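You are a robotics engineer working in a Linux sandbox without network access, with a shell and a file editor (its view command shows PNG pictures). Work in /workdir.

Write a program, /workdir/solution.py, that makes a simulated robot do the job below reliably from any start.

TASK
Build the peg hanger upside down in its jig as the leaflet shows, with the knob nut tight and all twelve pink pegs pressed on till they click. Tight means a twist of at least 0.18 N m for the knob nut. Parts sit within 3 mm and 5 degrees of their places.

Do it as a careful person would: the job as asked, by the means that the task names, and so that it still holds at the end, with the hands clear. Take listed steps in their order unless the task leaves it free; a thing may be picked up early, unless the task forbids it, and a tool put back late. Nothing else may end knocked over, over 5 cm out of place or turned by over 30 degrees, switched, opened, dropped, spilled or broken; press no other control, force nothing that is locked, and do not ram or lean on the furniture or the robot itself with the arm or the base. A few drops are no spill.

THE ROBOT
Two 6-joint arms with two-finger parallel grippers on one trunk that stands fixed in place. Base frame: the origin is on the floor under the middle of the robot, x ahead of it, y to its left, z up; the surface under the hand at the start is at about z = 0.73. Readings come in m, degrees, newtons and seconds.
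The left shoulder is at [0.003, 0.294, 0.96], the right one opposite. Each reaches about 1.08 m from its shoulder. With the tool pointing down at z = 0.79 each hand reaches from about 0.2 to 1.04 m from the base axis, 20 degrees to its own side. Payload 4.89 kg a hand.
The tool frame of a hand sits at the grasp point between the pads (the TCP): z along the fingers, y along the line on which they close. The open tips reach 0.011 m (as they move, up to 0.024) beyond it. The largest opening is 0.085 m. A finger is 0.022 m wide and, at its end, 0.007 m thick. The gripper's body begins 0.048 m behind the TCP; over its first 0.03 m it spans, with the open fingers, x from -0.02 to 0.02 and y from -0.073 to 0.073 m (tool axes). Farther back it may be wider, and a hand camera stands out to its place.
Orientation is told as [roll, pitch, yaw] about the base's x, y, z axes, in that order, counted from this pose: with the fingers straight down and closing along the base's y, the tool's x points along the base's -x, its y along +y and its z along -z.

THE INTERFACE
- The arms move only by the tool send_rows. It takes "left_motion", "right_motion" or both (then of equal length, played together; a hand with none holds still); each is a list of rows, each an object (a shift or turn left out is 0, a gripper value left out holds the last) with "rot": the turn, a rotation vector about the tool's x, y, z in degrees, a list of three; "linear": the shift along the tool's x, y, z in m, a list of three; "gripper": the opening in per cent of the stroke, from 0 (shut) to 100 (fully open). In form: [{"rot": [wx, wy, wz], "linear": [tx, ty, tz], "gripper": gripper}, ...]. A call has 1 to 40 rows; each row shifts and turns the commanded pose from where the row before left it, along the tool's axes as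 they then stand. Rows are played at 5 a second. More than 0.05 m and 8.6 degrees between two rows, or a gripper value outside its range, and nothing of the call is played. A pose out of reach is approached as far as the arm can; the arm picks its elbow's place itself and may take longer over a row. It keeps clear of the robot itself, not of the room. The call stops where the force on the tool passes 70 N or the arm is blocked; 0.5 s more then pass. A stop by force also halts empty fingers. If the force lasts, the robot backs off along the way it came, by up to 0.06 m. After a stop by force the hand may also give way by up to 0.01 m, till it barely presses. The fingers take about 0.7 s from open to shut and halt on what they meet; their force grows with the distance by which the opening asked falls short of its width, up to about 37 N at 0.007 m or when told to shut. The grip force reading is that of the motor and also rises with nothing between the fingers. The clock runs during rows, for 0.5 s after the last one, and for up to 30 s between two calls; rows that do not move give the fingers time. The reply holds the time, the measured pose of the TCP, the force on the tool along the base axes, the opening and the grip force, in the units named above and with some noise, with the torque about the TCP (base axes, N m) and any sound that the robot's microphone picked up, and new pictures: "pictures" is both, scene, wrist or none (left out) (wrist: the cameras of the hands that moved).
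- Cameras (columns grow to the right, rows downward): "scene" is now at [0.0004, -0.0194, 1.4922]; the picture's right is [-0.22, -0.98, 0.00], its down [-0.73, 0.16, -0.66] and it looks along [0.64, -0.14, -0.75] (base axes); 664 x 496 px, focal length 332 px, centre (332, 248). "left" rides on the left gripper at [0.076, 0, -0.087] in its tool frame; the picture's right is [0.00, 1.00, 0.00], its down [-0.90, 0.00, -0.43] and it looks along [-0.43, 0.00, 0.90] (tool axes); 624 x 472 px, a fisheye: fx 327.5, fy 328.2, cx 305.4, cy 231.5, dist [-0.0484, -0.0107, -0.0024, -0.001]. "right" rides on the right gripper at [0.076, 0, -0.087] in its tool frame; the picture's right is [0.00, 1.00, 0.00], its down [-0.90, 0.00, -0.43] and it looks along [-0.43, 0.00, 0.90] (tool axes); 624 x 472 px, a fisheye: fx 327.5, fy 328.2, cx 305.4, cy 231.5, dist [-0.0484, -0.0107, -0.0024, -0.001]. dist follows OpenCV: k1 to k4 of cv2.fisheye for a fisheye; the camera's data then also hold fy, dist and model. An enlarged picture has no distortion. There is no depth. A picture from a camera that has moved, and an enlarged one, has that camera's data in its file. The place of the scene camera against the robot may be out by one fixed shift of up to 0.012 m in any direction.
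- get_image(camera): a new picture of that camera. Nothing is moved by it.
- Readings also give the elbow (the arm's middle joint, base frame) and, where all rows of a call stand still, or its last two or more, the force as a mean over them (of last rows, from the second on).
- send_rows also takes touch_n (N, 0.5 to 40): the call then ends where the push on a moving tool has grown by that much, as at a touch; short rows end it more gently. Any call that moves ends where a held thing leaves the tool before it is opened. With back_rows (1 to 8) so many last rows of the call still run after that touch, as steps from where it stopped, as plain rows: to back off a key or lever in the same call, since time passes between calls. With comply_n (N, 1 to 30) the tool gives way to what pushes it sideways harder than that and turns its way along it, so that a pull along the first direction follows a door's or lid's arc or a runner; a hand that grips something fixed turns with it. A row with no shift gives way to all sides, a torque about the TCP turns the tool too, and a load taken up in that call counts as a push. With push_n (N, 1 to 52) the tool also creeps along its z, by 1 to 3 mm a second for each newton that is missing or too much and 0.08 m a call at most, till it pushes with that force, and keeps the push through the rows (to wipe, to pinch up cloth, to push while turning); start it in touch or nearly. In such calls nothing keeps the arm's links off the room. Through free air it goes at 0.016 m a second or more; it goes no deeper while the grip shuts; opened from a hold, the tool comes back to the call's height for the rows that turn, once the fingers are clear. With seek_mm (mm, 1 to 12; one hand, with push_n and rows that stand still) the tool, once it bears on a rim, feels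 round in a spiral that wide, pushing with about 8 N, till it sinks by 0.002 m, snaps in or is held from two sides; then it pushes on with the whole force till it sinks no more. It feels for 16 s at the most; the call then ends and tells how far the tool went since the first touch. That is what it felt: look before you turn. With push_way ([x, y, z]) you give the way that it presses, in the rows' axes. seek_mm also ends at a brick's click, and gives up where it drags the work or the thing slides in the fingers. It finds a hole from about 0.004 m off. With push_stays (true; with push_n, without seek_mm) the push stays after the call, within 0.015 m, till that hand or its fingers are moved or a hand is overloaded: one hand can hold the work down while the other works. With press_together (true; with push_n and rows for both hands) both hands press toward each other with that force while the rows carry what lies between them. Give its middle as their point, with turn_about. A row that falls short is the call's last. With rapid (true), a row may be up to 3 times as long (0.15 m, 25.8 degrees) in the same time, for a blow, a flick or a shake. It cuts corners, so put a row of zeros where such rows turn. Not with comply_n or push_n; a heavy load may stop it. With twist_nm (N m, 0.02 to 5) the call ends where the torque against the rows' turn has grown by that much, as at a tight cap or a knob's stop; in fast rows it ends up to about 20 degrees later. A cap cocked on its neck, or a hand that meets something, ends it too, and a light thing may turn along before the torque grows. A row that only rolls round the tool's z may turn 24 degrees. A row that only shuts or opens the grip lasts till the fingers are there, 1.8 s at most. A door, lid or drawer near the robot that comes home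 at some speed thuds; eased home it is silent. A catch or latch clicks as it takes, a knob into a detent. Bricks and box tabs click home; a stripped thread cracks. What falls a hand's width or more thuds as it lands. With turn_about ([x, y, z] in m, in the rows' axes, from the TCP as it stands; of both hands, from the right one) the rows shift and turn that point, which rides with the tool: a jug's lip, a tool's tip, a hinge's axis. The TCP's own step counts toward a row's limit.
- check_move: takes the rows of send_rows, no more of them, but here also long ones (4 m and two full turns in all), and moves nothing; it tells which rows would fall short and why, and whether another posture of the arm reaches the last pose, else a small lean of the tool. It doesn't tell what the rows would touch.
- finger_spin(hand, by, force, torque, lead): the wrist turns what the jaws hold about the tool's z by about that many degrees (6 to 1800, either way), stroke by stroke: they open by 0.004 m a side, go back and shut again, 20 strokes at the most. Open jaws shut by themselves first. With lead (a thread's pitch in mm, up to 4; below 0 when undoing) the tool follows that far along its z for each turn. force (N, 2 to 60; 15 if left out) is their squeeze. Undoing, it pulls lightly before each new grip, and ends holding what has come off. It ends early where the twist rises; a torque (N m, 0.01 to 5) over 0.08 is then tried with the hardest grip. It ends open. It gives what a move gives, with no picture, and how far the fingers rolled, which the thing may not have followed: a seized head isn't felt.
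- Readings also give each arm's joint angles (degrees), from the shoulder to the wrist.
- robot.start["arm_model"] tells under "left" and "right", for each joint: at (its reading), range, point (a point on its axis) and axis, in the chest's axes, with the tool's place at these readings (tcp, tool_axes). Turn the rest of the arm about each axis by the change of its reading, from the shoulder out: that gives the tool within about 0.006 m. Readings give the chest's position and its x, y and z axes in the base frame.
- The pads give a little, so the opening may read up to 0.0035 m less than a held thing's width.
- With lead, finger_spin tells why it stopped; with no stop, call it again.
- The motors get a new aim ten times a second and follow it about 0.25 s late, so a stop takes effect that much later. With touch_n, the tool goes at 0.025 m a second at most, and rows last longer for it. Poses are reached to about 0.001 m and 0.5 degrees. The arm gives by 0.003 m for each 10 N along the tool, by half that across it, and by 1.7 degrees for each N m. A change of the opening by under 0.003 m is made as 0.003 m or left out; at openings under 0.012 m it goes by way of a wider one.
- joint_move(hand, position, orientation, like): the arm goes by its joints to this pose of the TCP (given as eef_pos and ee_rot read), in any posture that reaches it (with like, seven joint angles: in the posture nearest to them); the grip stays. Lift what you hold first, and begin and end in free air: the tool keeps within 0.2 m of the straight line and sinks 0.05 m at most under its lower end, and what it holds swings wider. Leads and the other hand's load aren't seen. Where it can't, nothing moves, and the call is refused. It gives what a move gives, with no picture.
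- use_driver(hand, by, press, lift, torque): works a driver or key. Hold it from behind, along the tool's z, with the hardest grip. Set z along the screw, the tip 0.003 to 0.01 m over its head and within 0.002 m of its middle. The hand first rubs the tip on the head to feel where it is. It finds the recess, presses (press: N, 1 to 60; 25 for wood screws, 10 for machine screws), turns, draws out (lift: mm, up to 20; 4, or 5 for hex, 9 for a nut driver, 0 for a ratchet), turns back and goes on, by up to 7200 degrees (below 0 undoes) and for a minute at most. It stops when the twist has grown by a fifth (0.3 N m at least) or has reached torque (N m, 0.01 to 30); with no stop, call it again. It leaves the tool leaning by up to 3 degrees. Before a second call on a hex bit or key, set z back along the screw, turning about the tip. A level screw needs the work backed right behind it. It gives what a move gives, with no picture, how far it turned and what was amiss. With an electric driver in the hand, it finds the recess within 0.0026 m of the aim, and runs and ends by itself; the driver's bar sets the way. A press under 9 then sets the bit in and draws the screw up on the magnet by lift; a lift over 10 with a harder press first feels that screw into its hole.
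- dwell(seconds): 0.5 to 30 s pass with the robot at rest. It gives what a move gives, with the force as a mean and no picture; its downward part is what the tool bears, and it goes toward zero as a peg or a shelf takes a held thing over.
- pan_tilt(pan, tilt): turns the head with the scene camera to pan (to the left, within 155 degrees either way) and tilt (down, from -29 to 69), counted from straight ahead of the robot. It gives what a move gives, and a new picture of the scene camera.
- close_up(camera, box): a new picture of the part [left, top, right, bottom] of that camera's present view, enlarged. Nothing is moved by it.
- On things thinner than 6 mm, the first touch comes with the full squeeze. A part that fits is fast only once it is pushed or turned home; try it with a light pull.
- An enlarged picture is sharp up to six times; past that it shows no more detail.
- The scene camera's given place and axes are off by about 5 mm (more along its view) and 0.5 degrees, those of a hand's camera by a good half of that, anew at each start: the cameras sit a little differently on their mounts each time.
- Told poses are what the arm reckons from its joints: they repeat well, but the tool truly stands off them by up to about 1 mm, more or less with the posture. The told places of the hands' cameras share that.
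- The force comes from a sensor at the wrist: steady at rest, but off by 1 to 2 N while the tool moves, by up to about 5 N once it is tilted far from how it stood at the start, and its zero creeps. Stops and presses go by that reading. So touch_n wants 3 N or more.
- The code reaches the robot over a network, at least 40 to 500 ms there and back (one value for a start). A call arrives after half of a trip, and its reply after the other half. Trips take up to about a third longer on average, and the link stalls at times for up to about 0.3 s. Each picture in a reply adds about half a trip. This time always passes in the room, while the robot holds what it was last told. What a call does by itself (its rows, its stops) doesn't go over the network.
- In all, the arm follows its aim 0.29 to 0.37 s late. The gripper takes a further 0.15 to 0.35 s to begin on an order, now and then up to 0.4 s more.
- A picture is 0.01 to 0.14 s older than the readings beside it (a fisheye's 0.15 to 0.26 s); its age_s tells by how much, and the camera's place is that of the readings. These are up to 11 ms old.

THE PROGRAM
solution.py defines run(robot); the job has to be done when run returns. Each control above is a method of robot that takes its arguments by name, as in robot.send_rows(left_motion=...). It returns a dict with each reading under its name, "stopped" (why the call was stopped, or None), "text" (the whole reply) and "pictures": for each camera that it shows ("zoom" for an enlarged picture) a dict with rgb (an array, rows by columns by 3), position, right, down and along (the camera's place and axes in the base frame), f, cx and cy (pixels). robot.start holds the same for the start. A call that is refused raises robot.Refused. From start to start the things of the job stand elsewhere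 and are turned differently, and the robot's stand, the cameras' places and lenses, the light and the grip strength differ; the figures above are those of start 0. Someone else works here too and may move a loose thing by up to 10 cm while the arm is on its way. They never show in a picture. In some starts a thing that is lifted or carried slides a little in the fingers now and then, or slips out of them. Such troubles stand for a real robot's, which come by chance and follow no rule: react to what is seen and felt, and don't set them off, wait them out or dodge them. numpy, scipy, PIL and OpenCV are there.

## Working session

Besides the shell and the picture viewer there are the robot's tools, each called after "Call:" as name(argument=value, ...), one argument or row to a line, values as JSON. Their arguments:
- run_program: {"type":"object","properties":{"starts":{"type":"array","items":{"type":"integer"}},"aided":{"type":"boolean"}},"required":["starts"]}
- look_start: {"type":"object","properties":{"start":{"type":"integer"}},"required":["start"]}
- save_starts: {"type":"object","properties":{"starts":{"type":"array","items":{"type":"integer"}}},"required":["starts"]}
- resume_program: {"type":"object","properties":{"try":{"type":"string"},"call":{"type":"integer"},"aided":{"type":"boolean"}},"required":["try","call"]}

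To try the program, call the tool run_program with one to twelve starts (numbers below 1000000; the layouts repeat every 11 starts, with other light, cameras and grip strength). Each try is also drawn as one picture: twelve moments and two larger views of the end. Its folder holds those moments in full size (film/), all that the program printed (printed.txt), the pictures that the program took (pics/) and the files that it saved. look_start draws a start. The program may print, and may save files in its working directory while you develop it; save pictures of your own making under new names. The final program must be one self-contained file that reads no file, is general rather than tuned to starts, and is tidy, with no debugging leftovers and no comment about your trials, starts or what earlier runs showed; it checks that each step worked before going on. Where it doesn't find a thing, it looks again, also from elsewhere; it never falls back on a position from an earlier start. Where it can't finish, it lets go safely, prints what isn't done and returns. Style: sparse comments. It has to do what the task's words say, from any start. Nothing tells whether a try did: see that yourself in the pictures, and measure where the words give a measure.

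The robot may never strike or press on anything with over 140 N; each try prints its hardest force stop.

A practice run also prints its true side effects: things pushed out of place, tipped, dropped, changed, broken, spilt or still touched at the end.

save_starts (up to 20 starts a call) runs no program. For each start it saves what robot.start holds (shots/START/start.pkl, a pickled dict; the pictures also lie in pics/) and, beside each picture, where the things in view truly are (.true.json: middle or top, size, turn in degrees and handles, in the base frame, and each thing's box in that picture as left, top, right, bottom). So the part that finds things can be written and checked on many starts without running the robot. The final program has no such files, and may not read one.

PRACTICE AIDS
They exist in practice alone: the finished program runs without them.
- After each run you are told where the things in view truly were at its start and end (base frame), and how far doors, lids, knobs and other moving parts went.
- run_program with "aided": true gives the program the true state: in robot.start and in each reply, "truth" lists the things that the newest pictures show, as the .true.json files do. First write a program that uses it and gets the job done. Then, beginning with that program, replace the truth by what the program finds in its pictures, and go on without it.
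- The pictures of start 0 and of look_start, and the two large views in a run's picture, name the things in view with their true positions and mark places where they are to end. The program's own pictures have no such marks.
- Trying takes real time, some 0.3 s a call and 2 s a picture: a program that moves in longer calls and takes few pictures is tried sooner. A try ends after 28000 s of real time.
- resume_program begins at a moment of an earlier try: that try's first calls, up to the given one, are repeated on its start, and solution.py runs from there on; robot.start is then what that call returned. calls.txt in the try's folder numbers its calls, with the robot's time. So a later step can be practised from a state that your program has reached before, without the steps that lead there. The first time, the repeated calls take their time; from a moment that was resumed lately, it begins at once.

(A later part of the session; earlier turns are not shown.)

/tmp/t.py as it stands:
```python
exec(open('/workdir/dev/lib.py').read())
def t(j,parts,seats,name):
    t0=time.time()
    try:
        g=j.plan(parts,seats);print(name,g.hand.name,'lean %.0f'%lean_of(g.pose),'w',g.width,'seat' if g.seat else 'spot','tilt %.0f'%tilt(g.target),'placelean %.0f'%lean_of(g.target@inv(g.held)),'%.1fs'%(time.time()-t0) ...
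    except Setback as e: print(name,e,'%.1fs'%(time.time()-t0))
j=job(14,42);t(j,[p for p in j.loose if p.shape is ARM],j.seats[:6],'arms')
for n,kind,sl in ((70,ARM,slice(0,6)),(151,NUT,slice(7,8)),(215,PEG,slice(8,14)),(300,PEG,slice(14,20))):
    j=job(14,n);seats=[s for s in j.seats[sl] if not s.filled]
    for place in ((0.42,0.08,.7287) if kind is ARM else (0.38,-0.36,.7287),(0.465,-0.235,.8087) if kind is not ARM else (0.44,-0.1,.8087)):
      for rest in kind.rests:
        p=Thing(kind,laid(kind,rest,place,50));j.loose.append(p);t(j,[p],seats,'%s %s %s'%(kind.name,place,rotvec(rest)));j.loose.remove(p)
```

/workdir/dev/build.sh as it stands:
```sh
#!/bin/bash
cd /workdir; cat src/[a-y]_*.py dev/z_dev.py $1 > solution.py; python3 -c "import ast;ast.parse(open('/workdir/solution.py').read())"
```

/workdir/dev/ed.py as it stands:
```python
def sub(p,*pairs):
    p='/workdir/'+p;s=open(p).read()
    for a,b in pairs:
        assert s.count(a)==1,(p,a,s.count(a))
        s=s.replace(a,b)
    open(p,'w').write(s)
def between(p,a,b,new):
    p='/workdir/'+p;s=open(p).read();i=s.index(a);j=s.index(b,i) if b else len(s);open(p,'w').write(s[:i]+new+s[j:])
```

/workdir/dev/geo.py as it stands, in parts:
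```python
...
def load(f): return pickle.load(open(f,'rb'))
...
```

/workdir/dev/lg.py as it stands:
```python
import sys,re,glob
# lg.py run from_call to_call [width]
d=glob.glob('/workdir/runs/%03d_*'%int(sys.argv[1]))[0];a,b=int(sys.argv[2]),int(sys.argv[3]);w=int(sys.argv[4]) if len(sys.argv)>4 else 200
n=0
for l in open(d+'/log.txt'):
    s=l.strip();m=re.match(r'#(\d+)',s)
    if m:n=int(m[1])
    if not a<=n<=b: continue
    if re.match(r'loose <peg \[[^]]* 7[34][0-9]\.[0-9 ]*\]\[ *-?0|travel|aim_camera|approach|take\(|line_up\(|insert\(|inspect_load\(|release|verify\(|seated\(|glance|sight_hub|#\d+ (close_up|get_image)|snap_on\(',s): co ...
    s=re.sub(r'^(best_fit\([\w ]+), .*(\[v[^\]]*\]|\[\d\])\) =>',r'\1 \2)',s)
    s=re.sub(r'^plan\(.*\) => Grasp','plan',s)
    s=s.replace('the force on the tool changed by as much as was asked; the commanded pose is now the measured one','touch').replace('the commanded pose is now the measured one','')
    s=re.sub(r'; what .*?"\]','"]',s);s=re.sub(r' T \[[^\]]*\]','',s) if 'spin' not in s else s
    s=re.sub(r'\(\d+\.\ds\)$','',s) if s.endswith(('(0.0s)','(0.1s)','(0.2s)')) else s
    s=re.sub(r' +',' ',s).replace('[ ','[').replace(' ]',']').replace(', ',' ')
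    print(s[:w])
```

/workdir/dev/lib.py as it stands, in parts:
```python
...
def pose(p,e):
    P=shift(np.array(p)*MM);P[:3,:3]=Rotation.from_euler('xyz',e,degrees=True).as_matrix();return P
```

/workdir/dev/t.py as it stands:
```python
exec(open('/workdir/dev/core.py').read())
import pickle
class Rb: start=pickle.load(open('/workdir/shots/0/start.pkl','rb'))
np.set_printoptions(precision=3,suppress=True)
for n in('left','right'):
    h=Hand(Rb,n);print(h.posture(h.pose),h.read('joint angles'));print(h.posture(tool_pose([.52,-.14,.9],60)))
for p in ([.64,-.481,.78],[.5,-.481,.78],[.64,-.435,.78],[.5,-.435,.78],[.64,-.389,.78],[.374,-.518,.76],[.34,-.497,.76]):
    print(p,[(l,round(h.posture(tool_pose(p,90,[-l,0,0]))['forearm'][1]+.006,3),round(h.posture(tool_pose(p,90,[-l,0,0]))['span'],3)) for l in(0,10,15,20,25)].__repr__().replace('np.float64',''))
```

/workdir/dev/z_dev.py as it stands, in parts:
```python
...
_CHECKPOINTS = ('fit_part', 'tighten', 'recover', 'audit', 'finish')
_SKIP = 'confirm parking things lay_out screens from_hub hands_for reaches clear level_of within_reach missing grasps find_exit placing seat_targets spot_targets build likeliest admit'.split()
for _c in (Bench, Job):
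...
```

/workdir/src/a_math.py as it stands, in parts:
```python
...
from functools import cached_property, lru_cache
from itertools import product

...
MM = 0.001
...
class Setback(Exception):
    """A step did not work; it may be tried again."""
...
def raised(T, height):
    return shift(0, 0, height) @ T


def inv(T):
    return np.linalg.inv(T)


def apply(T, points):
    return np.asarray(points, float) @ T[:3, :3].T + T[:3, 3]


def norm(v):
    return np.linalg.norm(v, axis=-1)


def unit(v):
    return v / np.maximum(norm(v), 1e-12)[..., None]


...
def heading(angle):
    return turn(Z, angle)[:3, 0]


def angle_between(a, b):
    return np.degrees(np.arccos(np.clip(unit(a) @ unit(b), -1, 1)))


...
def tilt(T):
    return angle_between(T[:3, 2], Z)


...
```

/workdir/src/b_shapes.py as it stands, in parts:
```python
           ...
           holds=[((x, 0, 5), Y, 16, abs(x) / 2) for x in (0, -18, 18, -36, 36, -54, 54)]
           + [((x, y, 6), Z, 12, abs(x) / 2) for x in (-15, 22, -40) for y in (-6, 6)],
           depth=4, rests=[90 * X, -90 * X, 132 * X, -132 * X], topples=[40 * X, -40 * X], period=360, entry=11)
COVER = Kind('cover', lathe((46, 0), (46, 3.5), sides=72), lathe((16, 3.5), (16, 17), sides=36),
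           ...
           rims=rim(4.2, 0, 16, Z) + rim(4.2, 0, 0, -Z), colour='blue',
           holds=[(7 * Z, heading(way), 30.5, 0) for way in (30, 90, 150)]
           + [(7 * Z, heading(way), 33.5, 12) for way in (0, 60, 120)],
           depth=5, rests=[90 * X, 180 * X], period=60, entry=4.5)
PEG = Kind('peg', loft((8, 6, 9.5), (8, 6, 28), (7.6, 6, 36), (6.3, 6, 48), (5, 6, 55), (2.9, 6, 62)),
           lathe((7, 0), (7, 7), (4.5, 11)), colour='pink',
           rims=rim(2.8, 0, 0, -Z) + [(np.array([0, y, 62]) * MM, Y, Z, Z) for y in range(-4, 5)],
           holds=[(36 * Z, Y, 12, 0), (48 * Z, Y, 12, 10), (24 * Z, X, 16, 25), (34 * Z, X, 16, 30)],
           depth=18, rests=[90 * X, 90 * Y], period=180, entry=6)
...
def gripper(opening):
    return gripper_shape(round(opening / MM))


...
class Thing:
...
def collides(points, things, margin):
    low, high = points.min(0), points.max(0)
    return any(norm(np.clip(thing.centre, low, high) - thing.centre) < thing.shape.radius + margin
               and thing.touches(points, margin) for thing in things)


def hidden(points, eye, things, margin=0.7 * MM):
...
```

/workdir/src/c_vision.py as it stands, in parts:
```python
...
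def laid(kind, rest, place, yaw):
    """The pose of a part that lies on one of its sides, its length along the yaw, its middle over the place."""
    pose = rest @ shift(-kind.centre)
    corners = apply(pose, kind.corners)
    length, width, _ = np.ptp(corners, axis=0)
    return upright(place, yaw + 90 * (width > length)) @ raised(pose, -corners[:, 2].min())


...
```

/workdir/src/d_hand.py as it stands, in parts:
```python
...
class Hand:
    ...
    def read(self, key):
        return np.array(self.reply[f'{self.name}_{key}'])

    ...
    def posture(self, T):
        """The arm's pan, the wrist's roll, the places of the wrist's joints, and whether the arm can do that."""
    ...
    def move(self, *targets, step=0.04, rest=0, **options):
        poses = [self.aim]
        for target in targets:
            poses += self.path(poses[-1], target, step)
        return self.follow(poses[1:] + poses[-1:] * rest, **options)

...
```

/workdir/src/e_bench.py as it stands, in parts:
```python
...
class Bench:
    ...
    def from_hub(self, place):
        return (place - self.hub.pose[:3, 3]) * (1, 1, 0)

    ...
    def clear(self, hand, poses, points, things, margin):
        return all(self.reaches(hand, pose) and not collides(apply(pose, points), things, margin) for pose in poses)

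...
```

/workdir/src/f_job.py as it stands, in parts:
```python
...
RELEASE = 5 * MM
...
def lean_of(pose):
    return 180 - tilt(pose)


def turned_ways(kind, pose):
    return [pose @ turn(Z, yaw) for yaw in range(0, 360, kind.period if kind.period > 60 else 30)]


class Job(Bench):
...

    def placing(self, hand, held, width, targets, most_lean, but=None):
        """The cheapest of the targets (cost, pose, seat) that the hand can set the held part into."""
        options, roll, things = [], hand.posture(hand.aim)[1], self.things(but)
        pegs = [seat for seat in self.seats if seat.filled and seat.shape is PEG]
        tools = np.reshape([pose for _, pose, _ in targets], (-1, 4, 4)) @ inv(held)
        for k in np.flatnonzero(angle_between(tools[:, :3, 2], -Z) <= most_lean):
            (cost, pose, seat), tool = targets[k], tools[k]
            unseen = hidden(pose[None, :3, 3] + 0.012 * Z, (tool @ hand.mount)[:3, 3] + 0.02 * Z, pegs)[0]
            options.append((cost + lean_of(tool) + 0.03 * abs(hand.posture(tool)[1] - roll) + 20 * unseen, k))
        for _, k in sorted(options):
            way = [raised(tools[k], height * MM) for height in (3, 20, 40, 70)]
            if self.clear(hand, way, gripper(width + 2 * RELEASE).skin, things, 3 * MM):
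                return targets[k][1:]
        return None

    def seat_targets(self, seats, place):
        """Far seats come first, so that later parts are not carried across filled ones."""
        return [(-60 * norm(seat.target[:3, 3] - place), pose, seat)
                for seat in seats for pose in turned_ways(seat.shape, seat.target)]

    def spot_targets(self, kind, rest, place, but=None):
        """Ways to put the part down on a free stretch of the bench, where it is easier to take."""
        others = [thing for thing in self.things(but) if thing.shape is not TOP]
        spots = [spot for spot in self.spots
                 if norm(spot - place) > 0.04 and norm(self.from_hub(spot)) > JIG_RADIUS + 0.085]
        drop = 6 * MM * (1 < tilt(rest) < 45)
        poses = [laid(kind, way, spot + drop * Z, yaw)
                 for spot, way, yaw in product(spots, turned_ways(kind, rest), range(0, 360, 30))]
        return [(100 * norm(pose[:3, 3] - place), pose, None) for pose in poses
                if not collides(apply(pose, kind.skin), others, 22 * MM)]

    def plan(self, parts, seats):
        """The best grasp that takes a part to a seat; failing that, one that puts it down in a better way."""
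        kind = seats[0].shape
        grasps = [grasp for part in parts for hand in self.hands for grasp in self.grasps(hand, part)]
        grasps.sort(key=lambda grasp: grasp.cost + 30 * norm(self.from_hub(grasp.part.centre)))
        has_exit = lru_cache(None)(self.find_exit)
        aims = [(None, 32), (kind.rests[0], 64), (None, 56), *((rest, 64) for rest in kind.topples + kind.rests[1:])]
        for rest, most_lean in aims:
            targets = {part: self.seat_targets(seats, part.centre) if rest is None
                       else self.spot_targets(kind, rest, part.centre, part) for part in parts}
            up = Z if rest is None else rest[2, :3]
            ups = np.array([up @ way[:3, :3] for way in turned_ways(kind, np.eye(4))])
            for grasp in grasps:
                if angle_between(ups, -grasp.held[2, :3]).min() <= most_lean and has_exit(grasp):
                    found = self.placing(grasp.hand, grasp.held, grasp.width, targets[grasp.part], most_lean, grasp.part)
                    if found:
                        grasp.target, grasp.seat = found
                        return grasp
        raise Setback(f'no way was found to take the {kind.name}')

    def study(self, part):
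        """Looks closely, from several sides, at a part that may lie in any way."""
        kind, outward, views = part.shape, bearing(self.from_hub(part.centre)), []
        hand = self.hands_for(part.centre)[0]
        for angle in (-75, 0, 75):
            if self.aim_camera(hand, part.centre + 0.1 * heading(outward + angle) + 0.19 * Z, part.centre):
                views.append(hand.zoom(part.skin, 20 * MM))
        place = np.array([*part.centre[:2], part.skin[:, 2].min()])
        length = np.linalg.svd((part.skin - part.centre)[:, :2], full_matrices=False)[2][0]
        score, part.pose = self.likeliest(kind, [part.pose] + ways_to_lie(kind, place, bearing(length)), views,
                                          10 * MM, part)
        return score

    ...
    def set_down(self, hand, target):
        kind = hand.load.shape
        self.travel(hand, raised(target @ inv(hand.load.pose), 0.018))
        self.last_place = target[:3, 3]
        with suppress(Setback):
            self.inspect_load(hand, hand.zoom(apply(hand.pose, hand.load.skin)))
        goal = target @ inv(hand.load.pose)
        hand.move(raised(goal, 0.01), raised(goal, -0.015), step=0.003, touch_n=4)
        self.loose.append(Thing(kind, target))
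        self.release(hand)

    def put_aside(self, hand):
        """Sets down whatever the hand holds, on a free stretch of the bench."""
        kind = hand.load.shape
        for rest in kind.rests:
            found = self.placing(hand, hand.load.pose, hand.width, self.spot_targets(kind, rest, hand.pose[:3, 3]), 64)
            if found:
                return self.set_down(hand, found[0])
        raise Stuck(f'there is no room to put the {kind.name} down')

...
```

```bash
cd /workdir && python3 - <<'EOF'
exec(open('dev/ed.py').read())
J='src/f_job.py'
between(J,'    def placing(','    def seat_targets(','''    def placings(self, hand, held, width, targets, most_lean, but=None):
        """Those of the targets (cost, pose, seat) that the hand can set the held part into, the cheapest first."""
        options, roll, things = [], hand.posture(hand.aim)[1], self.things(but)
        pegs = [seat for seat in self.seats if seat.filled and seat.shape is PEG]
        tools = np.reshape([pose for _, pose, _ in targets], (-1, 4, 4)) @ inv(held)
        for k in np.flatnonzero(angle_between(tools[:, :3, 2], -Z) <= most_lean):
            (cost, pose, _), tool = targets[k], tools[k]
            unseen = hidden(pose[None, :3, 3] + 0.012 * Z, (tool @ hand.mount)[:3, 3] + 0.02 * Z, pegs)[0]
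            options.append((cost + lean_of(tool) + 0.03 * abs(hand.posture(tool)[1] - roll) + 20 * unseen, k))
        for _, k in sorted(options):
            way = [raised(tools[k], height * MM) for height in (3, 20, 40, 70)]
            if self.clear(hand, way, gripper(width + 2 * RELEASE).skin, things, 3 * MM):
                yield targets[k][1:]

''')
between(J,'    def plan(','    def study(','''    def moves(self, parts, seats, aims):
        """Grasps, each with a target; an aim is a way to rest (None for a seat) and the most that the tool leans."""
        kind = seats[0].shape
        grasps = [grasp for part in parts for hand in self.hands for grasp in self.grasps(hand, part)]
        grasps.sort(key=lambda grasp: grasp.cost + 30 * norm(self.from_hub(grasp.part.centre)))
        has_exit = lru_cache(None)(self.find_exit)

        @lru_cache(None)
        def targets(part, aim):
            rest = aims[aim][0]
            if rest is None:
                return self.seat_targets(seats, part.centre)
            return self.spot_targets(kind, rest, part.centre, part)

        for aim, (rest, most_lean) in enumerate(aims):
            ups = np.array([way[2, :3] for way in turned_ways(kind, np.eye(4) if rest is None else rest)])
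            for grasp in grasps:
                lean = max(lean_of(grasp.pose), angle_between(ups, -grasp.held[2, :3]).min())
                if lean <= most_lean and has_exit(grasp):
                    for grasp.target, grasp.seat in self.placings(grasp.hand, grasp.held, grasp.width,
                                                                  targets(grasp.part, aim), most_lean, grasp.part):
                        yield grasp

    def plan(self, parts, seats):
        """A move that takes a part to a seat, or else sets it upright, or else lets the next move do so."""
        kind = seats[0].shape
        righting = [(None, 32), *((rest, lean) for lean in (51, 64) for rest in kind.rests[:1] + kind.topples)]
        shifting = [(rest, lean) for lean in (21, 51, 64) for rest in kind.rests if 89 < tilt(rest) < 91]
        for grasp in self.moves(parts, seats, righting + [(None, 56)]):
            return grasp
        for grasp in islice(self.moves(parts, seats, shifting), 80):
            if any(self.moves([Thing(kind, grasp.target)], seats, righting)):
                return grasp
        raise Setback(f'no way was found to take the {kind.name}')

''')
sub(J,("""            found = self.placing(hand, hand.load.pose, hand.width, self.spot_targets(kind, rest, hand.pose[:3, 3]), 64)
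            if found:
                return self.set_down(hand, found[0])
""","""            targets = self.spot_targets(kind, rest, hand.pose[:3, 3])
            for target, _ in self.placings(hand, hand.load.pose, hand.width, targets, 64):
                return self.set_down(hand, target)
"""))
sub('src/a_math.py',('import product','import islice, product'))
sub('src/b_shapes.py',("for y in (-6, 6)],","for y in (-6, 6)]\n           + [((-15, 0, 6), unit(Y + side * Z), 18, 40) for side in (1, -1)],"))
sub('dev/z_dev.py',("find_exit placing ","find_exit placings moves "))
EOF
sed -i "s/p=Thing(kind,laid(kind,rest,place,50));j.loose.append(p);t(j,\[p\],seats,'%s %s %s'%(kind.name,place,rotvec(rest)));j.loose.remove(p)/for yaw in ((50,140,230,320) if kind is PEG and tilt(rest) else (50,) if tilt(rest) else ()): p=Thing(kind,laid(kind,rest,place,yaw));j.loose.append(p);t(j,[p],seats,'%s %s %s %d'%(kind.name,place,rotvec(rest),bearing(p.pose[:,2])));j.loose.remove(p)/" /tmp/t.py; python3 /tmp/t.py
```

```text
arms left lean 0 w 0.016 seat tilt 0 placelean 0 0.4s
arm (0.42, 0.08, 0.7287) [90.  0.  0.] -40 left lean 0 w 0.012 spot tilt 40 placelean 50 0.2s
arm (0.42, 0.08, 0.7287) [-90.  -0.  -0.] 140 left lean 0 w 0.012 spot tilt 40 placelean 50 0.1s
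arm (0.42, 0.08, 0.7287) [132.   0.   0.] -40 no way was found to take the arm 2.4s
arm (0.42, 0.08, 0.7287) [-132.   -0.   -0.] 140 no way was found to take the arm 2.1s
arm (0.44, -0.1, 0.8087) [90.  0.  0.] -40 left lean 0 w 0.012 spot tilt 40 placelean 50 0.1s
arm (0.44, -0.1, 0.8087) [-90.  -0.  -0.] 140 left lean 0 w 0.012 spot tilt 40 placelean 50 0.2s
arm (0.44, -0.1, 0.8087) [132.   0.   0.] -40 no way was found to take the arm 0.9s
arm (0.44, -0.1, 0.8087) [-132.   -0.   -0.] 140 no way was found to take the arm 1.1s
knob nut (0.38, -0.36, 0.7287) [90.  0.  0.] -40 no way was found to take the knob nut 176.7s
knob nut (0.38, -0.36, 0.7287) [180.   0.   0.] -40 no way was found to take the knob nut 165.5s
knob nut (0.465, -0.235, 0.8087) [90.  0.  0.] -40 right lean 38 w 0.0335 seat tilt 0 placelean 52 3.2s
knob nut (0.465, -0.235, 0.8087) [180.   0.   0.] -40 no way was found to take the knob nut 142.6s
peg (0.38, -0.36, 0.7287) [90.  0.  0.] 49 right lean 0 w 0.016 spot tilt 90 placelean 0 0.7s
peg (0.38, -0.36, 0.7287) [90.  0.  0.] 140 left lean 46 w 0.016 spot tilt 0 placelean 44 0.2s
peg (0.38, -0.36, 0.7287) [90.  0.  0.] -130 right lean 0 w 0.016 spot tilt 90 placelean 0 0.3s
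peg (0.38, -0.36, 0.7287) [90.  0.  0.] -40 right lean 0 w 0.016 spot tilt 90 placelean 0 0.4s
peg (0.38, -0.36, 0.7287) [ 0. 90.  0.] 50 right lean 0 w 0.012 spot tilt 90 placelean 0 0.3s
peg (0.38, -0.36, 0.7287) [ 0. 90.  0.] 140 left lean 46 w 0.012 spot tilt 0 placelean 44 0.2s
peg (0.38, -0.36, 0.7287) [ 0. 90.  0.] -130 right lean 0 w 0.012 spot tilt 90 placelean 0 0.3s
peg (0.38, -0.36, 0.7287) [ 0. 90.  0.] -40 right lean 0 w 0.012 spot tilt 90 placelean 0 0.3s
peg (0.465, -0.235, 0.8087) [90.  0.  0.] 49 right lean 0 w 0.016 spot tilt 90 placelean 0 0.4s
peg (0.465, -0.235, 0.8087) [90.  0.  0.] 140 right lean 0 w 0.016 spot tilt 90 placelean 0 0.4s
peg (0.465, -0.235, 0.8087) [90.  0.  0.] -130 right lean 46 w 0.016 spot tilt 0 placelean 44 0.2s
peg (0.465, -0.235, 0.8087) [90.  0.  0.] -40 right lean 46 w 0.016 spot tilt 0 placelean 44 0.2s
peg (0.465, -0.235, 0.8087) [ 0. 90.  0.] 50 right lean 10 w 0.012 spot tilt 90 placelean 10 0.5s
peg (0.465, -0.235, 0.8087) [ 0. 90.  0.] 140 right lean 0 w 0.012 spot tilt 90 placelean 0 0.4s
peg (0.465, -0.235, 0.8087) [ 0. 90.  0.] -130 right lean 30 w 0.012 spot tilt 0 placelean 60 0.2s
peg (0.465, -0.235, 0.8087) [ 0. 90.  0.] -40 right lean 46 w 0.012 spot tilt 0 placelean 44 0.2s
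peg (0.38, -0.36, 0.7287) [90.  0.  0.] 49 right lean 0 w 0.016 spot tilt 90 placelean 0 0.7s
peg (0.38, -0.36, 0.7287) [90.  0.  0.] 140 left lean 46 w 0.016 spot tilt 0 placelean 44 0.2s
peg (0.38, -0.36, 0.7287) [90.  0.  0.] -130 right lean 0 w 0.016 spot tilt 90 placelean 0 0.3s
peg (0.38, -0.36, 0.7287) [90.  0.  0.] -40 right lean 30 w 0.016 spot tilt 0 placelean 60 0.3s
peg (0.38, -0.36, 0.7287) [ 0. 90.  0.] 50 right lean 0 w 0.012 spot tilt 90 placelean 0 0.3s
peg (0.38, -0.36, 0.7287) [ 0. 90.  0.] 140 left lean 46 w 0.012 spot tilt 0 placelean 44 0.2s
peg (0.38, -0.36, 0.7287) [ 0. 90.  0.] -130 right lean 0 w 0.012 spot tilt 90 placelean 0 0.3s
peg (0.38, -0.36, 0.7287) [ 0. 90.  0.] -40 right lean 0 w 0.012 spot tilt 90 placelean 0 0.3s
peg (0.465, -0.235, 0.8087) [90.  0.  0.] 49 right lean 0 w 0.016 spot tilt 90 placelean 0 0.5s
peg (0.465, -0.235, 0.8087) [90.  0.  0.] 140 right lean 0 w 0.016 spot tilt 90 placelean 0 0.5s
peg (0.465, -0.235, 0.8087) [90.  0.  0.] -130 right lean 46 w 0.016 spot tilt 0 placelean 44 0.2s
peg (0.465, -0.235, 0.8087) [90.  0.  0.] -40 right lean 0 w 0.016 spot tilt 90 placelean 0 0.4s
peg (0.465, -0.235, 0.8087) [ 0. 90.  0.] 50 right lean 10 w 0.012 spot tilt 90 placelean 10 0.5s
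peg (0.465, -0.235, 0.8087) [ 0. 90.  0.] 140 right lean 0 w 0.012 spot tilt 90 placelean 0 0.4s
peg (0.465, -0.235, 0.8087) [ 0. 90.  0.] -130 right lean 30 w 0.012 spot tilt 0 placelean 60 0.2s
peg (0.465, -0.235, 0.8087) [ 0. 90.  0.] -40 right lean 0 w 0.012 spot tilt 90 placelean 0 0.4s
```

```bash
cd /workdir && python3 - <<'EOF'
exec(open('dev/ed.py').read())
J='src/f_job.py'
sub('src/b_shapes.py',("""           holds=[(7 * Z, heading(way), 30.5, 0) for way in (30, 90, 150)]
           + [(7 * Z, heading(way), 33.5, 12) for way in (0, 60, 120)],
""","""           holds=[(z * Z, heading(way), 30.5, z) for way in (30, 90, 150) for z in (7, 12)]
           + [(z * Z, heading(way), 33.5, z + 12) for way in (0, 60, 120) for z in (7, 12)],
"""))
sub(J,("""        drop = 6 * MM * (1 < tilt(rest) < 45)
        poses = [laid(kind, way, spot + drop * Z, yaw)
                 for spot, way, yaw in product(spots, turned_ways(kind, rest), range(0, 360, 30))]
        return [(100 * norm(pose[:3, 3] - place), pose, None) for pose in poses
                if not collides(apply(pose, kind.skin), others, 22 * MM)]
""","""        poses = [laid(kind, way, spot, yaw)
                 for spot, way, yaw in product(spots, turned_ways(kind, rest), range(0, 360, 30))]
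        drops = (6, 13) if kind.topples and tilt(rest) else (0,)
        return [(100 * norm(pose[:3, 3] - place) + 10 * drop, raised(pose, drop * MM), None) for pose in poses
                if not collides(apply(pose, kind.skin), others, 22 * MM) for drop in drops]
"""),
("""        hand.move(raised(goal, 0.01), raised(goal, -0.015), step=0.003, touch_n=4)
        self.loose.append(Thing(kind, target))
""","""        drop = apply(target, kind.corners)[:, 2].min() - self.frame[2, 3]
        hand.move(raised(goal, 0.01), raised(goal, -0.015 * (drop < MM)), step=0.003, touch_n=4)
        self.loose.append(Thing(kind, raised(target, -drop)))
"""),("shifting), 80)","shifting), 40)"))
EOF
sed -i 's/,(215,PEG,slice(8,14)),(300,PEG,slice(14,20))//' /tmp/t.py; timeout 300 python3 /tmp/t.py; dev/build.sh
```

```text
(no output)
```

Call:
run_program(
  starts=[1,2,3,4,6,7],
  aided=true,
)

```text
start 1: the program ran to its end; ended at 946 s after 390 calls; force stops 0; side effects: none; picture: runs/015_start1/film.png
truly, at the start (base frame, m): hanger arm middle [0.393, 0.079, 0.739], turned -2.0 degrees; hanger arm middle [0.467, 0.023, 0.739], turned 5.0 degrees; hanger arm middle [0.436, 0.213, 0.739], turned 19.0 degrees; hanger arm middle [0.702, 0.051, 0.739], turned 21.0 degrees; hanger arm middle [0.588, 0.143, 0.739], turned 10.0 degrees; hanger arm middle [0.65, 0.223, 0.739], turned -29.0 degrees; hub cover middle [0.382, -0.293, 0.738], turned -86.0 degrees; knob nut middle [0.435, -0.49, 0.738], turned -67.0 degrees; hanger peg middle [0.5, -0.343, 0.771], turned -90.0 degrees; hanger peg middle [0.5, -0.389, 0.771], turned -90.0 degrees; hanger peg middle [0.5, -0.435, 0.771], turned -90.0 degrees; hanger peg middle [0.5, -0.481, 0.771],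 turned -90.0 degrees; hanger peg middle [0.57, -0.343, 0.771], turned -90.0 degrees; hanger peg middle [0.57, -0.389, 0.771], turned -90.0 degrees; hanger peg middle [0.57, -0.435, 0.771], turned -90.0 degrees; hanger peg middle [0.57, -0.481, 0.771], turned -90.0 degrees
truly, at the end (base frame, m): hanger arm middle [0.593, -0.182, 0.819], turned -29.0 degrees; hanger arm middle [0.447, -0.098, 0.819], turned 150.0 degrees; hanger arm middle [0.594, -0.098, 0.819], turned 30.0 degrees; hanger arm middle [0.52, -0.056, 0.819], turned 90.0 degrees; hanger arm middle [0.52, -0.225, 0.819], turned -89.0 degrees; hanger arm middle [0.447, -0.183, 0.819], turned -150.0 degrees; hub cover middle [0.52, -0.14, 0.83], turned -59.0 degrees; knob nut middle [0.52, -0.14, 0.847], turned -52.0 degrees; hanger peg middle [0.52, -0.053, 0.853], turned -90.0 degrees; hanger peg middle [0.596, -0.184, 0.853], turned -30.0 degrees; hanger peg middle [0.52, -0.003, 0.853], turned -90.0 degrees; hanger peg middle [0.64, -0.208, 0.853], turned -30.0 degrees; hanger peg middle [0.444, -0.096, 0.853], turned -29.0 degrees; hanger peg middle [0.596, -0.096, 0.853], turned 30.0 degrees; hanger peg middle [0.401, -0.071, 0.853], turned -29.0 degrees; hanger peg middle [0.401, -0.209, 0.853], turned 30.0 degrees
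[390 946s] end, cpu 100

start 2: the program ran to its end; ended at 944 s after 377 calls; force stops 0; side effects: none; picture: runs/015_start2/film.png
truly, at the start (base frame, m): hanger arm middle [0.414, 0.019, 0.739], turned 3.0 degrees; hanger arm middle [0.429, 0.121, 0.739], turned -24.0 degrees; hanger arm middle [0.385, 0.214, 0.739], turned 8.0 degrees; hanger arm middle [0.662, 0.061, 0.739], turned 10.0 degrees; hanger arm middle [0.636, 0.106, 0.739], turned 0.0 degrees; hanger arm middle [0.614, 0.164, 0.739], turned 16.0 degrees; hub cover middle [0.383, -0.334, 0.738], turned -117.0 degrees; knob nut middle [0.43, -0.486, 0.738], turned -95.0 degrees; hanger peg middle [0.5, -0.343, 0.771], turned -90.0 degrees; hanger peg middle [0.5, -0.389, 0.771], turned -90.0 degrees; hanger peg middle [0.5, -0.435, 0.771], turned -90.0 degrees; hanger peg middle [0.5, -0.481, 0.771], turned -90.0 degrees; hanger peg middle [0.57, -0.343, 0.771], turned -90.0 degrees; hanger peg middle [0.57, -0.389, 0.771], turned -90.0 degrees; hanger peg middle [0.57, -0.435, 0.771], turned -90.0 degrees; hanger peg middle [0.57, -0.481, 0.771], turned -90.0 degrees
truly, at the end (base frame, m): hanger arm middle [0.447, -0.097, 0.819], turned 150.0 degrees; hanger arm middle [0.593, -0.183, 0.819], turned -29.0 degrees; hanger arm middle [0.52, -0.055, 0.819], turned 90.0 degrees; hanger arm middle [0.52, -0.225, 0.819], turned -89.0 degrees; hanger arm middle [0.447, -0.183, 0.819], turned -149.0 degrees; hanger arm middle [0.594, -0.098, 0.819], turned 30.0 degrees; hub cover middle [0.52, -0.141, 0.83], turned -98.0 degrees; knob nut middle [0.52, -0.14, 0.847], turned -83.0 degrees; hanger peg middle [0.52, -0.052, 0.853], turned -89.0 degrees; hanger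 peg middle [0.596, -0.096, 0.853], turned 30.0 degrees; hanger peg middle [0.52, -0.002, 0.853], turned -89.0 degrees; hanger peg middle [0.64, -0.209, 0.853], turned -30.0 degrees; hanger peg middle [0.444, -0.096, 0.853], turned -30.0 degrees; hanger peg middle [0.596, -0.184, 0.853], turned -29.0 degrees; hanger peg middle [0.4, -0.071, 0.853], turned -29.0 degrees; hanger peg middle [0.401, -0.21, 0.853], turned 30.0 degrees
[61 180s] Trying again: the arm slipped out of the fingers.
[377 944s] end, cpu 124

start 3: the program ran to its end; ended at 934 s after 371 calls; force stops 0; side effects: none; picture: runs/015_start3/film.png
truly, at the start (base frame, m): hanger arm middle [0.393, 0.046, 0.739], turned -6.0 degrees; hanger arm middle [0.406, 0.111, 0.739], turned 17.0 degrees; hanger arm middle [0.392, 0.2, 0.739], turned -3.0 degrees; hanger arm middle [0.668, 0.061, 0.739], turned 9.0 degrees; hanger arm middle [0.642, 0.15, 0.739], turned 3.0 degrees; hanger arm middle [0.568, 0.223, 0.739], turned 24.0 degrees; hub cover middle [0.402, -0.303, 0.738], turned -82.0 degrees; knob nut middle [0.34, -0.497, 0.738], turned -56.0 degrees; hanger peg middle [0.5, -0.343, 0.771], turned -90.0 degrees; hanger peg middle [0.5, -0.389, 0.771], turned -90.0 degrees; hanger peg middle [0.5, -0.435, 0.771], turned -90.0 degrees; hanger peg middle [0.5, -0.481, 0.771], turned -90.0 degrees; hanger peg middle [0.57, -0.343, 0.771], turned -90.0 degrees; hanger peg middle [0.57, -0.389, 0.771], turned -90.0 degrees; hanger peg middle [0.57, -0.435, 0.771], turned -90.0 degrees; hanger peg middle [0.57, -0.481, 0.771], turned -90.0 degrees
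truly, at the end (base frame, m): hanger arm middle [0.594, -0.183, 0.819], turned -29.0 degrees; hanger arm middle [0.594, -0.098, 0.819], turned 31.0 degrees; hanger arm middle [0.52, -0.055, 0.819], turned 91.0 degrees; hanger arm middle [0.52, -0.225, 0.819], turned -89.0 degrees; hanger arm middle [0.447, -0.183, 0.819], turned -150.0 degrees; hanger arm middle [0.446, -0.097, 0.819], turned 150.0 degrees; hub cover middle [0.52, -0.141, 0.83], turned -54.0 degrees; knob nut middle [0.52, -0.14, 0.847], turned -22.0 degrees; hanger peg middle [0.444, -0.096, 0.853], turned -30.0 degrees; hanger peg middle [0.52, -0.228, 0.853], turned -89.0 degrees; hanger peg middle [0.52, -0.052, 0.853], turned -90.0 degrees; hanger peg middle [0.64, -0.209, 0.853], turned -30.0 degrees; hanger peg middle [0.596, -0.096, 0.853], turned -149.0 degrees; hanger peg middle [0.597, -0.184, 0.853], turned -30.0 degrees; hanger peg middle [0.52, -0.002, 0.853], turned -90.0 degrees; hanger peg middle [0.401, -0.209, 0.853], turned 30.0 degrees
[371 934s] end, cpu 110

start 4: the program ran to its end; ended at 635 s after 224 calls; force stops 0; side effects: none; picture: runs/015_start4/film.png
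truly, at the start (base frame, m): hanger arm middle [0.563, -0.023, 0.739], turned 0.0 degrees; hanger arm middle [0.463, 0.051, 0.739], turned 5.0 degrees; hanger arm middle [0.452, 0.184, 0.739], turned 1.0 degrees; hanger arm middle [0.727, 0.0, 0.739], turned 1.0 degrees; hanger arm middle [0.64, 0.064, 0.739], turned -5.0 degrees; hanger arm middle [0.609, 0.187, 0.739], turned 8.0 degrees; hub cover middle [0.452, -0.374, 0.738], turned -84.0 degrees; knob nut middle [0.441, -0.516, 0.738], turned -58.0 degrees; hanger peg middle [0.55, -0.393, 0.771], turned -90.0 degrees; hanger peg middle [0.55, -0.439, 0.771], turned -90.0 degrees; hanger peg middle [0.55, -0.485, 0.771], turned -90.0 degrees; hanger peg middle [0.55, -0.531, 0.771], turned -90.0 degrees; hanger peg middle [0.62, -0.393, 0.771], turned -90.0 degrees; hanger peg middle [0.62, -0.439, 0.771], turned -90.0 degrees; hanger peg middle [0.62, -0.485, 0.771], turned -90.0 degrees; hanger peg middle [0.62, -0.531, 0.771], turned -90.0 degrees
truly, at the end (base frame, m): hanger arm middle [0.563, -0.023, 0.739], turned 0.0 degrees; hanger arm middle [0.644, -0.232, 0.819], turned -30.0 degrees; hanger arm middle [0.644, -0.147, 0.819], turned 30.0 degrees; hanger arm middle [0.496, -0.148, 0.819], turned 150.0 degrees; hanger arm middle [0.57, -0.275, 0.819], turned -90.0 degrees; hanger arm middle [0.497, -0.233, 0.819], turned -150.0 degrees; hub cover middle [0.452, -0.374, 0.738], turned -84.0 degrees; knob nut middle [0.441, -0.516, 0.738], turned -58.0 degrees; hanger peg middle [0.55, -0.393, 0.771], turned -90.0 degrees; hanger peg middle [0.55, -0.439, 0.771], turned -90.0 degrees; hanger peg middle [0.55, -0.485, 0.771], turned -90.0 degrees; hanger peg middle [0.55, -0.531, 0.771],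 turned -90.0 degrees; hanger peg middle [0.62, -0.393, 0.771], turned -90.0 degrees; hanger peg middle [0.62, -0.439, 0.771], turned -90.0 degrees; hanger peg middle [0.62, -0.485, 0.771], turned -90.0 degrees; hanger peg middle [0.62, -0.531, 0.771], turned -90.0 degrees
[106 314s] Trying again: no way was found to take the arm.
[112 330s] Trying again: no way was found to take the arm.
[119 351s] Trying again: no way was found to take the arm.
[126 373s] Trying again: no way was found to take the arm.
[132 386s] Trying again: no way was found to take the arm.
[139 407s] Trying again: no way was found to take the arm.
[145 418s] Trying again: no way was found to take the arm.
[152 440s] Trying again: no way was found to take the arm.
[158 452s] Trying again: no way was found to take the arm.
[165 473s] Trying again: no way was found to take the arm.
[172 496s] Trying again: no way was found to take the arm.
[178 512s] Trying again: no way was found to take the arm.
[185 532s] Trying again: no way was found to take the arm.
[191 544s] Trying again: no way was found to take the arm.
[198 566s] Trying again: no way was found to take the arm.
[204 581s] Trying again: no way was found to take the arm.
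[211 602s] Trying again: no way was found to take the arm.
[217 613s] Trying again: no way was found to take the arm.
[224 634s] Trying again: no way was found to take the arm.
[224 634s] Not finished: too many tries with the arm failed.
[224 634s] end, cpu 107

start 6: the program ran to its end; ended at 1019 s after 364 calls; force stops 0; side effects: none; picture: runs/015_start6/film.png
truly, at the start (base frame, m): hanger arm middle [0.385, -0.01, 0.739], turned -4.0 degrees; hanger arm middle [0.379, 0.076, 0.739], turned 15.0 degrees; hanger arm middle [0.426, 0.226, 0.739], turned 10.0 degrees; hanger arm middle [0.686, 0.026, 0.739], turned -7.0 degrees; hanger arm middle [0.551, 0.096, 0.739], turned -10.0 degrees; hanger arm middle [0.685, 0.15, 0.739], turned -7.0 degrees; hub cover middle [0.37, -0.344, 0.738], turned -88.0 degrees; knob nut middle [0.377, -0.457, 0.738], turned -114.0 degrees; hanger peg middle [0.5, -0.343, 0.771], turned -90.0 degrees; hanger peg middle [0.5, -0.389, 0.771], turned -90.0 degrees; hanger peg middle [0.5, -0.435, 0.771], turned -90.0 degrees; hanger peg middle [0.5, -0.481, 0.771], turned -90.0 degrees; hanger peg middle [0.57, -0.343, 0.771], turned -90.0 degrees; hanger peg middle [0.57, -0.389, 0.771], turned -90.0 degrees; hanger peg middle [0.57, -0.435, 0.771], turned -90.0 degrees; hanger peg middle [0.57, -0.481, 0.771], turned -90.0 degrees
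truly, at the end (base frame, m): hanger arm middle [0.401, -0.087, 0.739], turned -11.0 degrees; hanger arm middle [0.593, -0.183, 0.819], turned -30.0 degrees; hanger arm middle [0.594, -0.098, 0.819], turned 30.0 degrees; hanger arm middle [0.686, 0.026, 0.739], turned -7.0 degrees; hanger arm middle [0.52, -0.225, 0.819], turned -90.0 degrees; hanger arm middle [0.446, -0.182, 0.819], turned -150.0 degrees; hub cover middle [0.37, -0.344, 0.738], turned -88.0 degrees; knob nut middle [0.377, -0.457, 0.738], turned -114.0 degrees; hanger peg middle [0.5, -0.343, 0.771], turned -90.0 degrees; hanger peg middle [0.5, -0.389, 0.771], turned -90.0 degrees; hanger peg middle [0.5, -0.435, 0.771], turned -90.0 degrees; hanger peg middle [0.5, -0.481, 0.771], turned -90.0 degrees; hanger peg middle [0.57, -0.343, 0.771], turned -90.0 degrees; hanger peg middle [0.57, -0.389, 0.771], turned -90.0 degrees; hanger peg middle [0.57, -0.435, 0.771], turned -90.0 degrees; hanger peg middle [0.57, -0.481, 0.771], turned -90.0 degrees
[100 271s] Trying again: the arm was not gripped.
[112 295s] Trying again: no way was found to take the arm.
[126 334s] Trying again: no way was found to take the arm.
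[140 376s] Trying again: no way was found to take the arm.
[154 415s] Trying again: no way was found to take the arm.
[168 457s] Trying again: no way was found to take the arm.
[182 498s] Trying again: no way was found to take the arm.
[196 540s] Trying again: no way was found to take the arm.
[210 579s] Trying again: no way was found to take the arm.
[224 620s] Trying again: no way was found to take the arm.
[238 660s] Trying again: no way was found to take the arm.
[252 700s] Trying again: no way was found to take the arm.
[266 738s] Trying again: no way was found to take the arm.
[280 778s] Trying again: no way was found to take the arm.
[294 818s] Trying again: no way was found to take the arm.
[308 859s] Trying again: no way was found to take the arm.
[322 897s] Trying again: no way was found to take the arm.
[336 937s] Trying again: no way was found to take the arm.
[350 978s] Trying again: no way was found to take the arm.
[364 1018s] Trying again: no way was found to take the arm.
[364 1018s] Not finished: too many tries with the arm failed.
[364 1018s] end, cpu 237

start 7: the program ran to its end; ended at 981 s after 366 calls; force stops 0; side effects: none; picture: runs/015_start7/film.png
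truly, at the start (base frame, m): hanger arm middle [0.409, 0.059, 0.739], turned 1.0 degrees; hanger arm middle [0.403, 0.142, 0.739], turned -1.0 degrees; hanger arm middle [0.397, 0.194, 0.739], turned -1.0 degrees; hanger arm middle [0.567, 0.068, 0.739], turned -13.0 degrees; hanger arm middle [0.611, 0.129, 0.739], turned 7.0 degrees; hanger arm middle [0.556, 0.201, 0.739], turned -24.0 degrees; hub cover middle [0.419, -0.309, 0.738], turned -99.0 degrees; knob nut middle [0.339, -0.472, 0.738], turned -88.0 degrees; hanger peg middle [0.5, -0.343, 0.771], turned -90.0 degrees; hanger peg middle [0.5, -0.389, 0.771], turned -90.0 degrees; hanger peg middle [0.5, -0.435, 0.771], turned -90.0 degrees; hanger peg middle [0.5, -0.481, 0.771], turned -90.0 degrees; hanger peg middle [0.57, -0.343, 0.771], turned -90.0 degrees; hanger peg middle [0.57, -0.389, 0.771], turned -90.0 degrees; hanger peg middle [0.57, -0.435, 0.771], turned -90.0 degrees; hanger peg middle [0.57, -0.481, 0.771], turned -90.0 degrees
truly, at the end (base frame, m): hanger arm middle [0.594, -0.183, 0.819], turned -30.0 degrees; hanger arm middle [0.594, -0.097, 0.819], turned 30.0 degrees; hanger arm middle [0.52, -0.055, 0.819], turned 90.0 degrees; hanger arm middle [0.447, -0.098, 0.819], turned 150.0 degrees; hanger arm middle [0.52, -0.225, 0.819], turned -90.0 degrees; hanger arm middle [0.447, -0.182, 0.819], turned -150.0 degrees; hub cover middle [0.521, -0.14, 0.83], turned -53.0 degrees; knob nut middle [0.52, -0.14, 0.847], turned -54.0 degrees; hanger peg middle [0.52, -0.052, 0.853], turned -90.0 degrees; hanger peg middle [0.597, -0.184, 0.853], turned -30.0 degrees; hanger peg middle [0.52, -0.002, 0.853], turned -90.0 degrees; hanger peg middle [0.64, -0.209, 0.853],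 turned -30.0 degrees; hanger peg middle [0.444, -0.096, 0.853], turned -30.0 degrees; hanger peg middle [0.597, -0.096, 0.853], turned 30.0 degrees; hanger peg middle [0.401, -0.071, 0.853], turned -30.0 degrees; hanger peg middle [0.401, -0.209, 0.853], turned 30.0 degrees
[366 980s] end, cpu 95
```

```bash
cd /workdir && sed -i "s#^d=glob.glob.*;a,b#d=glob.glob('/workdir/runs/%03d_start%s'%(int(sys.argv[1].split('.')[0]),(sys.argv[1]+'.*').split('.')[1]))[0];a,b#" dev/lg.py && sed -i "s#^def rundir.*#def rundir(r): r=str(r);return glob.glob('/workdir/runs/%03d_start%s'%(int(r.split('.')[0]),(r+'.*').split('.')[1]))[0]#" dev/lib.py && python3 dev/lg.py 15.6 94 113 210 | grep -v "^loose <[pck]"; grep -h -A12 "nip_up(" runs/015*/log.txt | grep "twist_nm" | cut -c1-330; grep -h "finger_spin" runs/015*/log.txt | sed 's/.* t /t /' | cut -c1-250
```

```text
#94 l 12 t 260.0 [0.3492 0.0087 0.8176] [0.1 0.1 -3.6] F [0.59 -0.03 0.07] w 0.034 0.0
best_fit(arm [v95]) [0.9491 [385. -9.6 728.9][0.1 0.1 -3.6]] 
plan(left <arm [385. -9.6 728.9][0.1 0.1 -3.6]> tool [367. -8.5 754.5][0.1 0. -3.6] lean 0 open 0.034 aside [-18. 17.4 22.] -> seat [519.7 -54.9 809.5][0. 0. 90.1]) 
seize(Grasp(left <arm [385. -9.6 728.9][0.1 0.1 -3.6]> tool [367. -8.5 754.5][0.1 0. -3.6] lean 0 open 0.034 aside [-18. 17.4 22.] -> seat [519.7 -54.9 809.5][0. 0. 90.1]))
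#96 l 1 t 261.8 [0.3494 0.0086 0.8077] [0.1 0.1 -3.5] F [0.4 0.2 0.5] w 0.034 0.1
#97 l 10 {'touch_n': 6} t 265.7 [0.3675 -0.0088 0.7556] [0.1 0.1 -3.5] F [0.2 0.0 0.5] w 0.034 0.1
#98 l 1 t 267.4 [0.3675 -0.0088 0.7556] [0.1 0.1 -3.5] F [0.01 0.02 0.72] w 0.0 28.5
#99 l 1 t 268.9 [0.3675 -0.0088 0.7556] [0.1 0.1 -3.6] F [0.0 -0.01 0.72] w 0.034 0.1
#100 l 6 t 271.0 [0.3499 0.0084 0.7777] [0.0 0.0 -3.5] F [0.8 -0.4 0.0] w 0.034 0.1
! seize Setback('the arm was not gripped')
! fit_part Setback('the arm was not gripped')
PRINT Trying again: the arm was not gripped.
recover(arm)
survey([349.4 8.5 729.5])
#101 l 20 t 275.9 [0.4249 -0.0178 0.9763] [-6.6 0.8 -91.4] F [0.02 -0.14 0.03] w 0.034 0.1
#103 l 8 t 278.8 [0.2813 -0.0021 0.9771] [4.7 -0.7 -89.2] F [0.23 0.32 0.26] w 0.034 0.1
#105 l 8 t 281.7 [0.3211 -0.1312 0.9575] [4.5 17.8 -88.7] F [0.27 -0.33 0.53] w 0.034 0.0
find_lying([v102 v104 v106] arm)
best_fit(arm [v102 v104 v106]) [0.5341 [385.8 -92.2 732.8][90. -6.9 165.1]] (1.9s)
best_fit(arm [v102 v104 v106]) [0.4213 [376.1 -81.9 729.5][-0.1 -0.1 -11.1]] (0.4s)
best_fit(arm [v102 v104 v106]) [0.4879 [358.7 -84.6 741.2][105.2 1.9 169.8]] (2.0s)
best_fit(arm [v102 v104 v106]) [0.4134 [360.3 -78.7 729.5][-0.1 -0.1 -11.5]] (0.4s)
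loose <arm [685.6 26.3 729.8][0. 0.1 -6.8]>
survey([385. -9.6 729.5])
#107 l 9 t 289.6 [0.4624 -0.0398 0.9757] [-7.0 1.1 -91.2] F [0.23 -0.28 -0.12] w 0.034 0.1
#109 l 8 t 292.5 [0.3209 -0.0165 0.9768] [3.9 -0.8 -89.2] F [0.15 -0.05 0.21] w 0.034 0.1
#111 l 8 t 295.4 [0.3528 -0.1479 0.9574] [5.2 17.4 -88.4] F [0.42 -0.13 0.65] w 0.034 0.0
find_lying([v108 v110 v112] arm)
best_fit(arm [v108 v110 v112]) [0.4615 [380.5 -87.5 740.5][-138.9 -0.5 -11.2]] (2.1s)
best_fit(arm [v108 v110 v112]) [0.3649 [369.7 -80.6 729.6][0.1 -0.1 168.8]] (0.4s)
loose <arm [685.6 26.3 729.8][0. 0.1 -6.8]>
fit_part([<arm [519.7 -54.9 809.5][0. 0. 90.1]> <arm [446.1 -97.5 809.5][0. 0. 150.1]>])
choose([<arm [519.7 -54.9 809.5][0. 0. 90.1]> <arm [446.1 -97.5 809.5][0. 0. 150.1]>])
! plan Setback('no way was found to take the arm')
! choose Setback('no way was found to take the arm')
! approach Setback('no way was found to take the arm')
! fit_part Setback('no way was found to take the arm')
PRINT Trying again: no way was found to take the arm.
recover(arm)
survey([352.3 -147.8 729.5])
park(left)
#113 l 22 t 304.9 [0.4206 0.3999 1.1303] [-0.1 -0.2 -0.1] F [-0.11 -0.05 0.17] w 0.034 0.1
    #199 r 40 {'twist_nm': 0.3} t 585.4 [0.5193, -0.1404, 0.865] [0.0, -0.1, 69.4] F [-0.1, 0.7, -0.1] T [-0.03, -0.03, -0.21] w 0.0336 34.4 STOP ['stopped in row 3 (right hand): the torque grew by the amount asked; the commanded pose is now the measured one'] 
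    #186 r 40 {'twist_nm': 0.3} t 577.6 [0.52, -0.1396, 0.8665] [0.1, 0.2, 36.1] F [-0.5, 0.7, -0.1] T [-0.07, -0.04, -0.09] w 0.0335 36.8 STOP ['stopped in row 3 (right hand): the torque grew by the amount asked; the commanded pose is now the measured one'] 
    #174 r 40 {'twist_nm': 0.3} t 565.5 [0.5201, -0.1398, 0.8668] [0.0, 0.0, 37.9] F [-0.4, 0.6, 0.3] T [-0.03, -0.06, -0.27] w 0.0335 30.7 STOP ['stopped in row 3 (right hand): the torque grew by the amount asked; the commanded pose is now the measured one'] 
    #175 r 40 {'twist_nm': 0.3} t 580.4 [0.5198, -0.1397, 0.8674] [0.1, 0.0, 65.1] F [0.0, 0.5, -0.4] T [-0.06, 0.06, -0.3] w 0.0337 38.2 STOP ['stopped in row 3 (right hand): the torque grew by the amount asked; the commanded pose is now the measured one'] 
t 481.4 [0.5189, -0.1407, 0.8697] [-0.1, 0.0, -129.7] F [-0.06, 0.28, -0.26] T [-0.04, -0.01, -0.01] w 0.0504 0.0  ['fingers rolled: 1030.0', 'strokes: 7'] {'fingers rolled': 1030.0}
t 552.5 [0.5196, -0.14, 0.8654] [-0.5, -0.6, -129.6] F [-0.3, 0.03, -0.25] T [0.0, -0.09, -0.03] w 0.0488 0.1  ['fingers rolled: 1030.0', 'strokes: 7'] {'fingers rolled': 1030.0}
t 572.3 [0.5191, -0.1402, 0.8652] [0.2, 0.1, -122.9] F [0.13, 0.18, -0.46] T [-0.03, 0.0, -0.01] w 0.0496 0.1 STOP ['fingers rolled: 79.0', 'strokes: 3', 'stopped: the twist at the wrist rose to the torque asked for'] {'fingers rolled': 79.0}
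t 475.0 [0.52, -0.1393, 0.8709] [0.8, -0.2, -129.4] F [0.02, 0.72, -0.28] T [-0.1, -0.01, 0.01] w 0.0504 0.0  ['fingers rolled: 1030.0', 'strokes: 7'] {'fingers rolled': 1030.0}
t 545.3 [0.5199, -0.1396, 0.868] [0.8, 0.1, -129.7] F [-0.15, 0.94, -0.88] T [-0.1, -0.03, 0.01] w 0.0488 0.2  ['fingers rolled: 1030.0', 'strokes: 7'] {'fingers rolled': 1030.0}
t 565.4 [0.5202, -0.1395, 0.8663] [-0.1, 0.1, -125.2] F [0.34, 0.4, 0.25] T [-0.05, 0.08, 0.01] w 0.0484 0.2 STOP ['fingers rolled: 81.0', 'strokes: 3', 'stopped: the twist at the wrist rose to the torque asked for'] {'fingers rolled': 81.0}
t 462.1 [0.5199, -0.1399, 0.8711] [0.4, 0.4, -130.0] F [-0.35, -0.35, 0.03] T [0.05, -0.05, 0.0] w 0.0505 0.1  ['fingers rolled: 1030.0', 'strokes: 7'] {'fingers rolled': 1030.0}
t 534.1 [0.5203, -0.1399, 0.8676] [-0.3, 0.5, -129.8] F [-0.24, -0.2, -0.36] T [0.07, -0.04, 0.0] w 0.0489 0.1  ['fingers rolled: 1030.0', 'strokes: 7'] {'fingers rolled': 1030.0}
t 553.7 [0.5199, -0.14, 0.8674] [0.2, -0.1, -122.7] F [-0.03, 0.07, -0.2] T [0.04, 0.0, 0.0] w 0.0497 0.0 STOP ['fingers rolled: 81.0', 'strokes: 3', 'stopped: the twist at the wrist rose to the torque asked for'] {'fingers rolled': 81.0}
t 474.4 [0.5196, -0.1395, 0.8719] [0.0, -0.1, -130.1] F [0.21, 0.36, -0.47] T [-0.07, 0.05, -0.01] w 0.0504 0.0  ['fingers rolled: 1030.0', 'strokes: 7'] {'fingers rolled': 1030.0}
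t 546.6 [0.5196, -0.1391, 0.8683] [0.7, -0.3, -129.4] F [0.06, 0.32, -0.61] T [-0.06, 0.04, -0.03] w 0.0488 0.1  ['fingers rolled: 1030.0', 'strokes: 7'] {'fingers rolled': 1030.0}
t 566.8 [0.5197, -0.1391, 0.8663] [0.0, 0.2, -126.1] F [0.36, 0.25, -0.46] T [-0.01, 0.06, -0.02] w 0.0495 0.1 STOP ['fingers rolled: 80.0', 'strokes: 3', 'stopped: the twist at the wrist rose to the torque asked for'] {'fingers rolled': 80.0}
```

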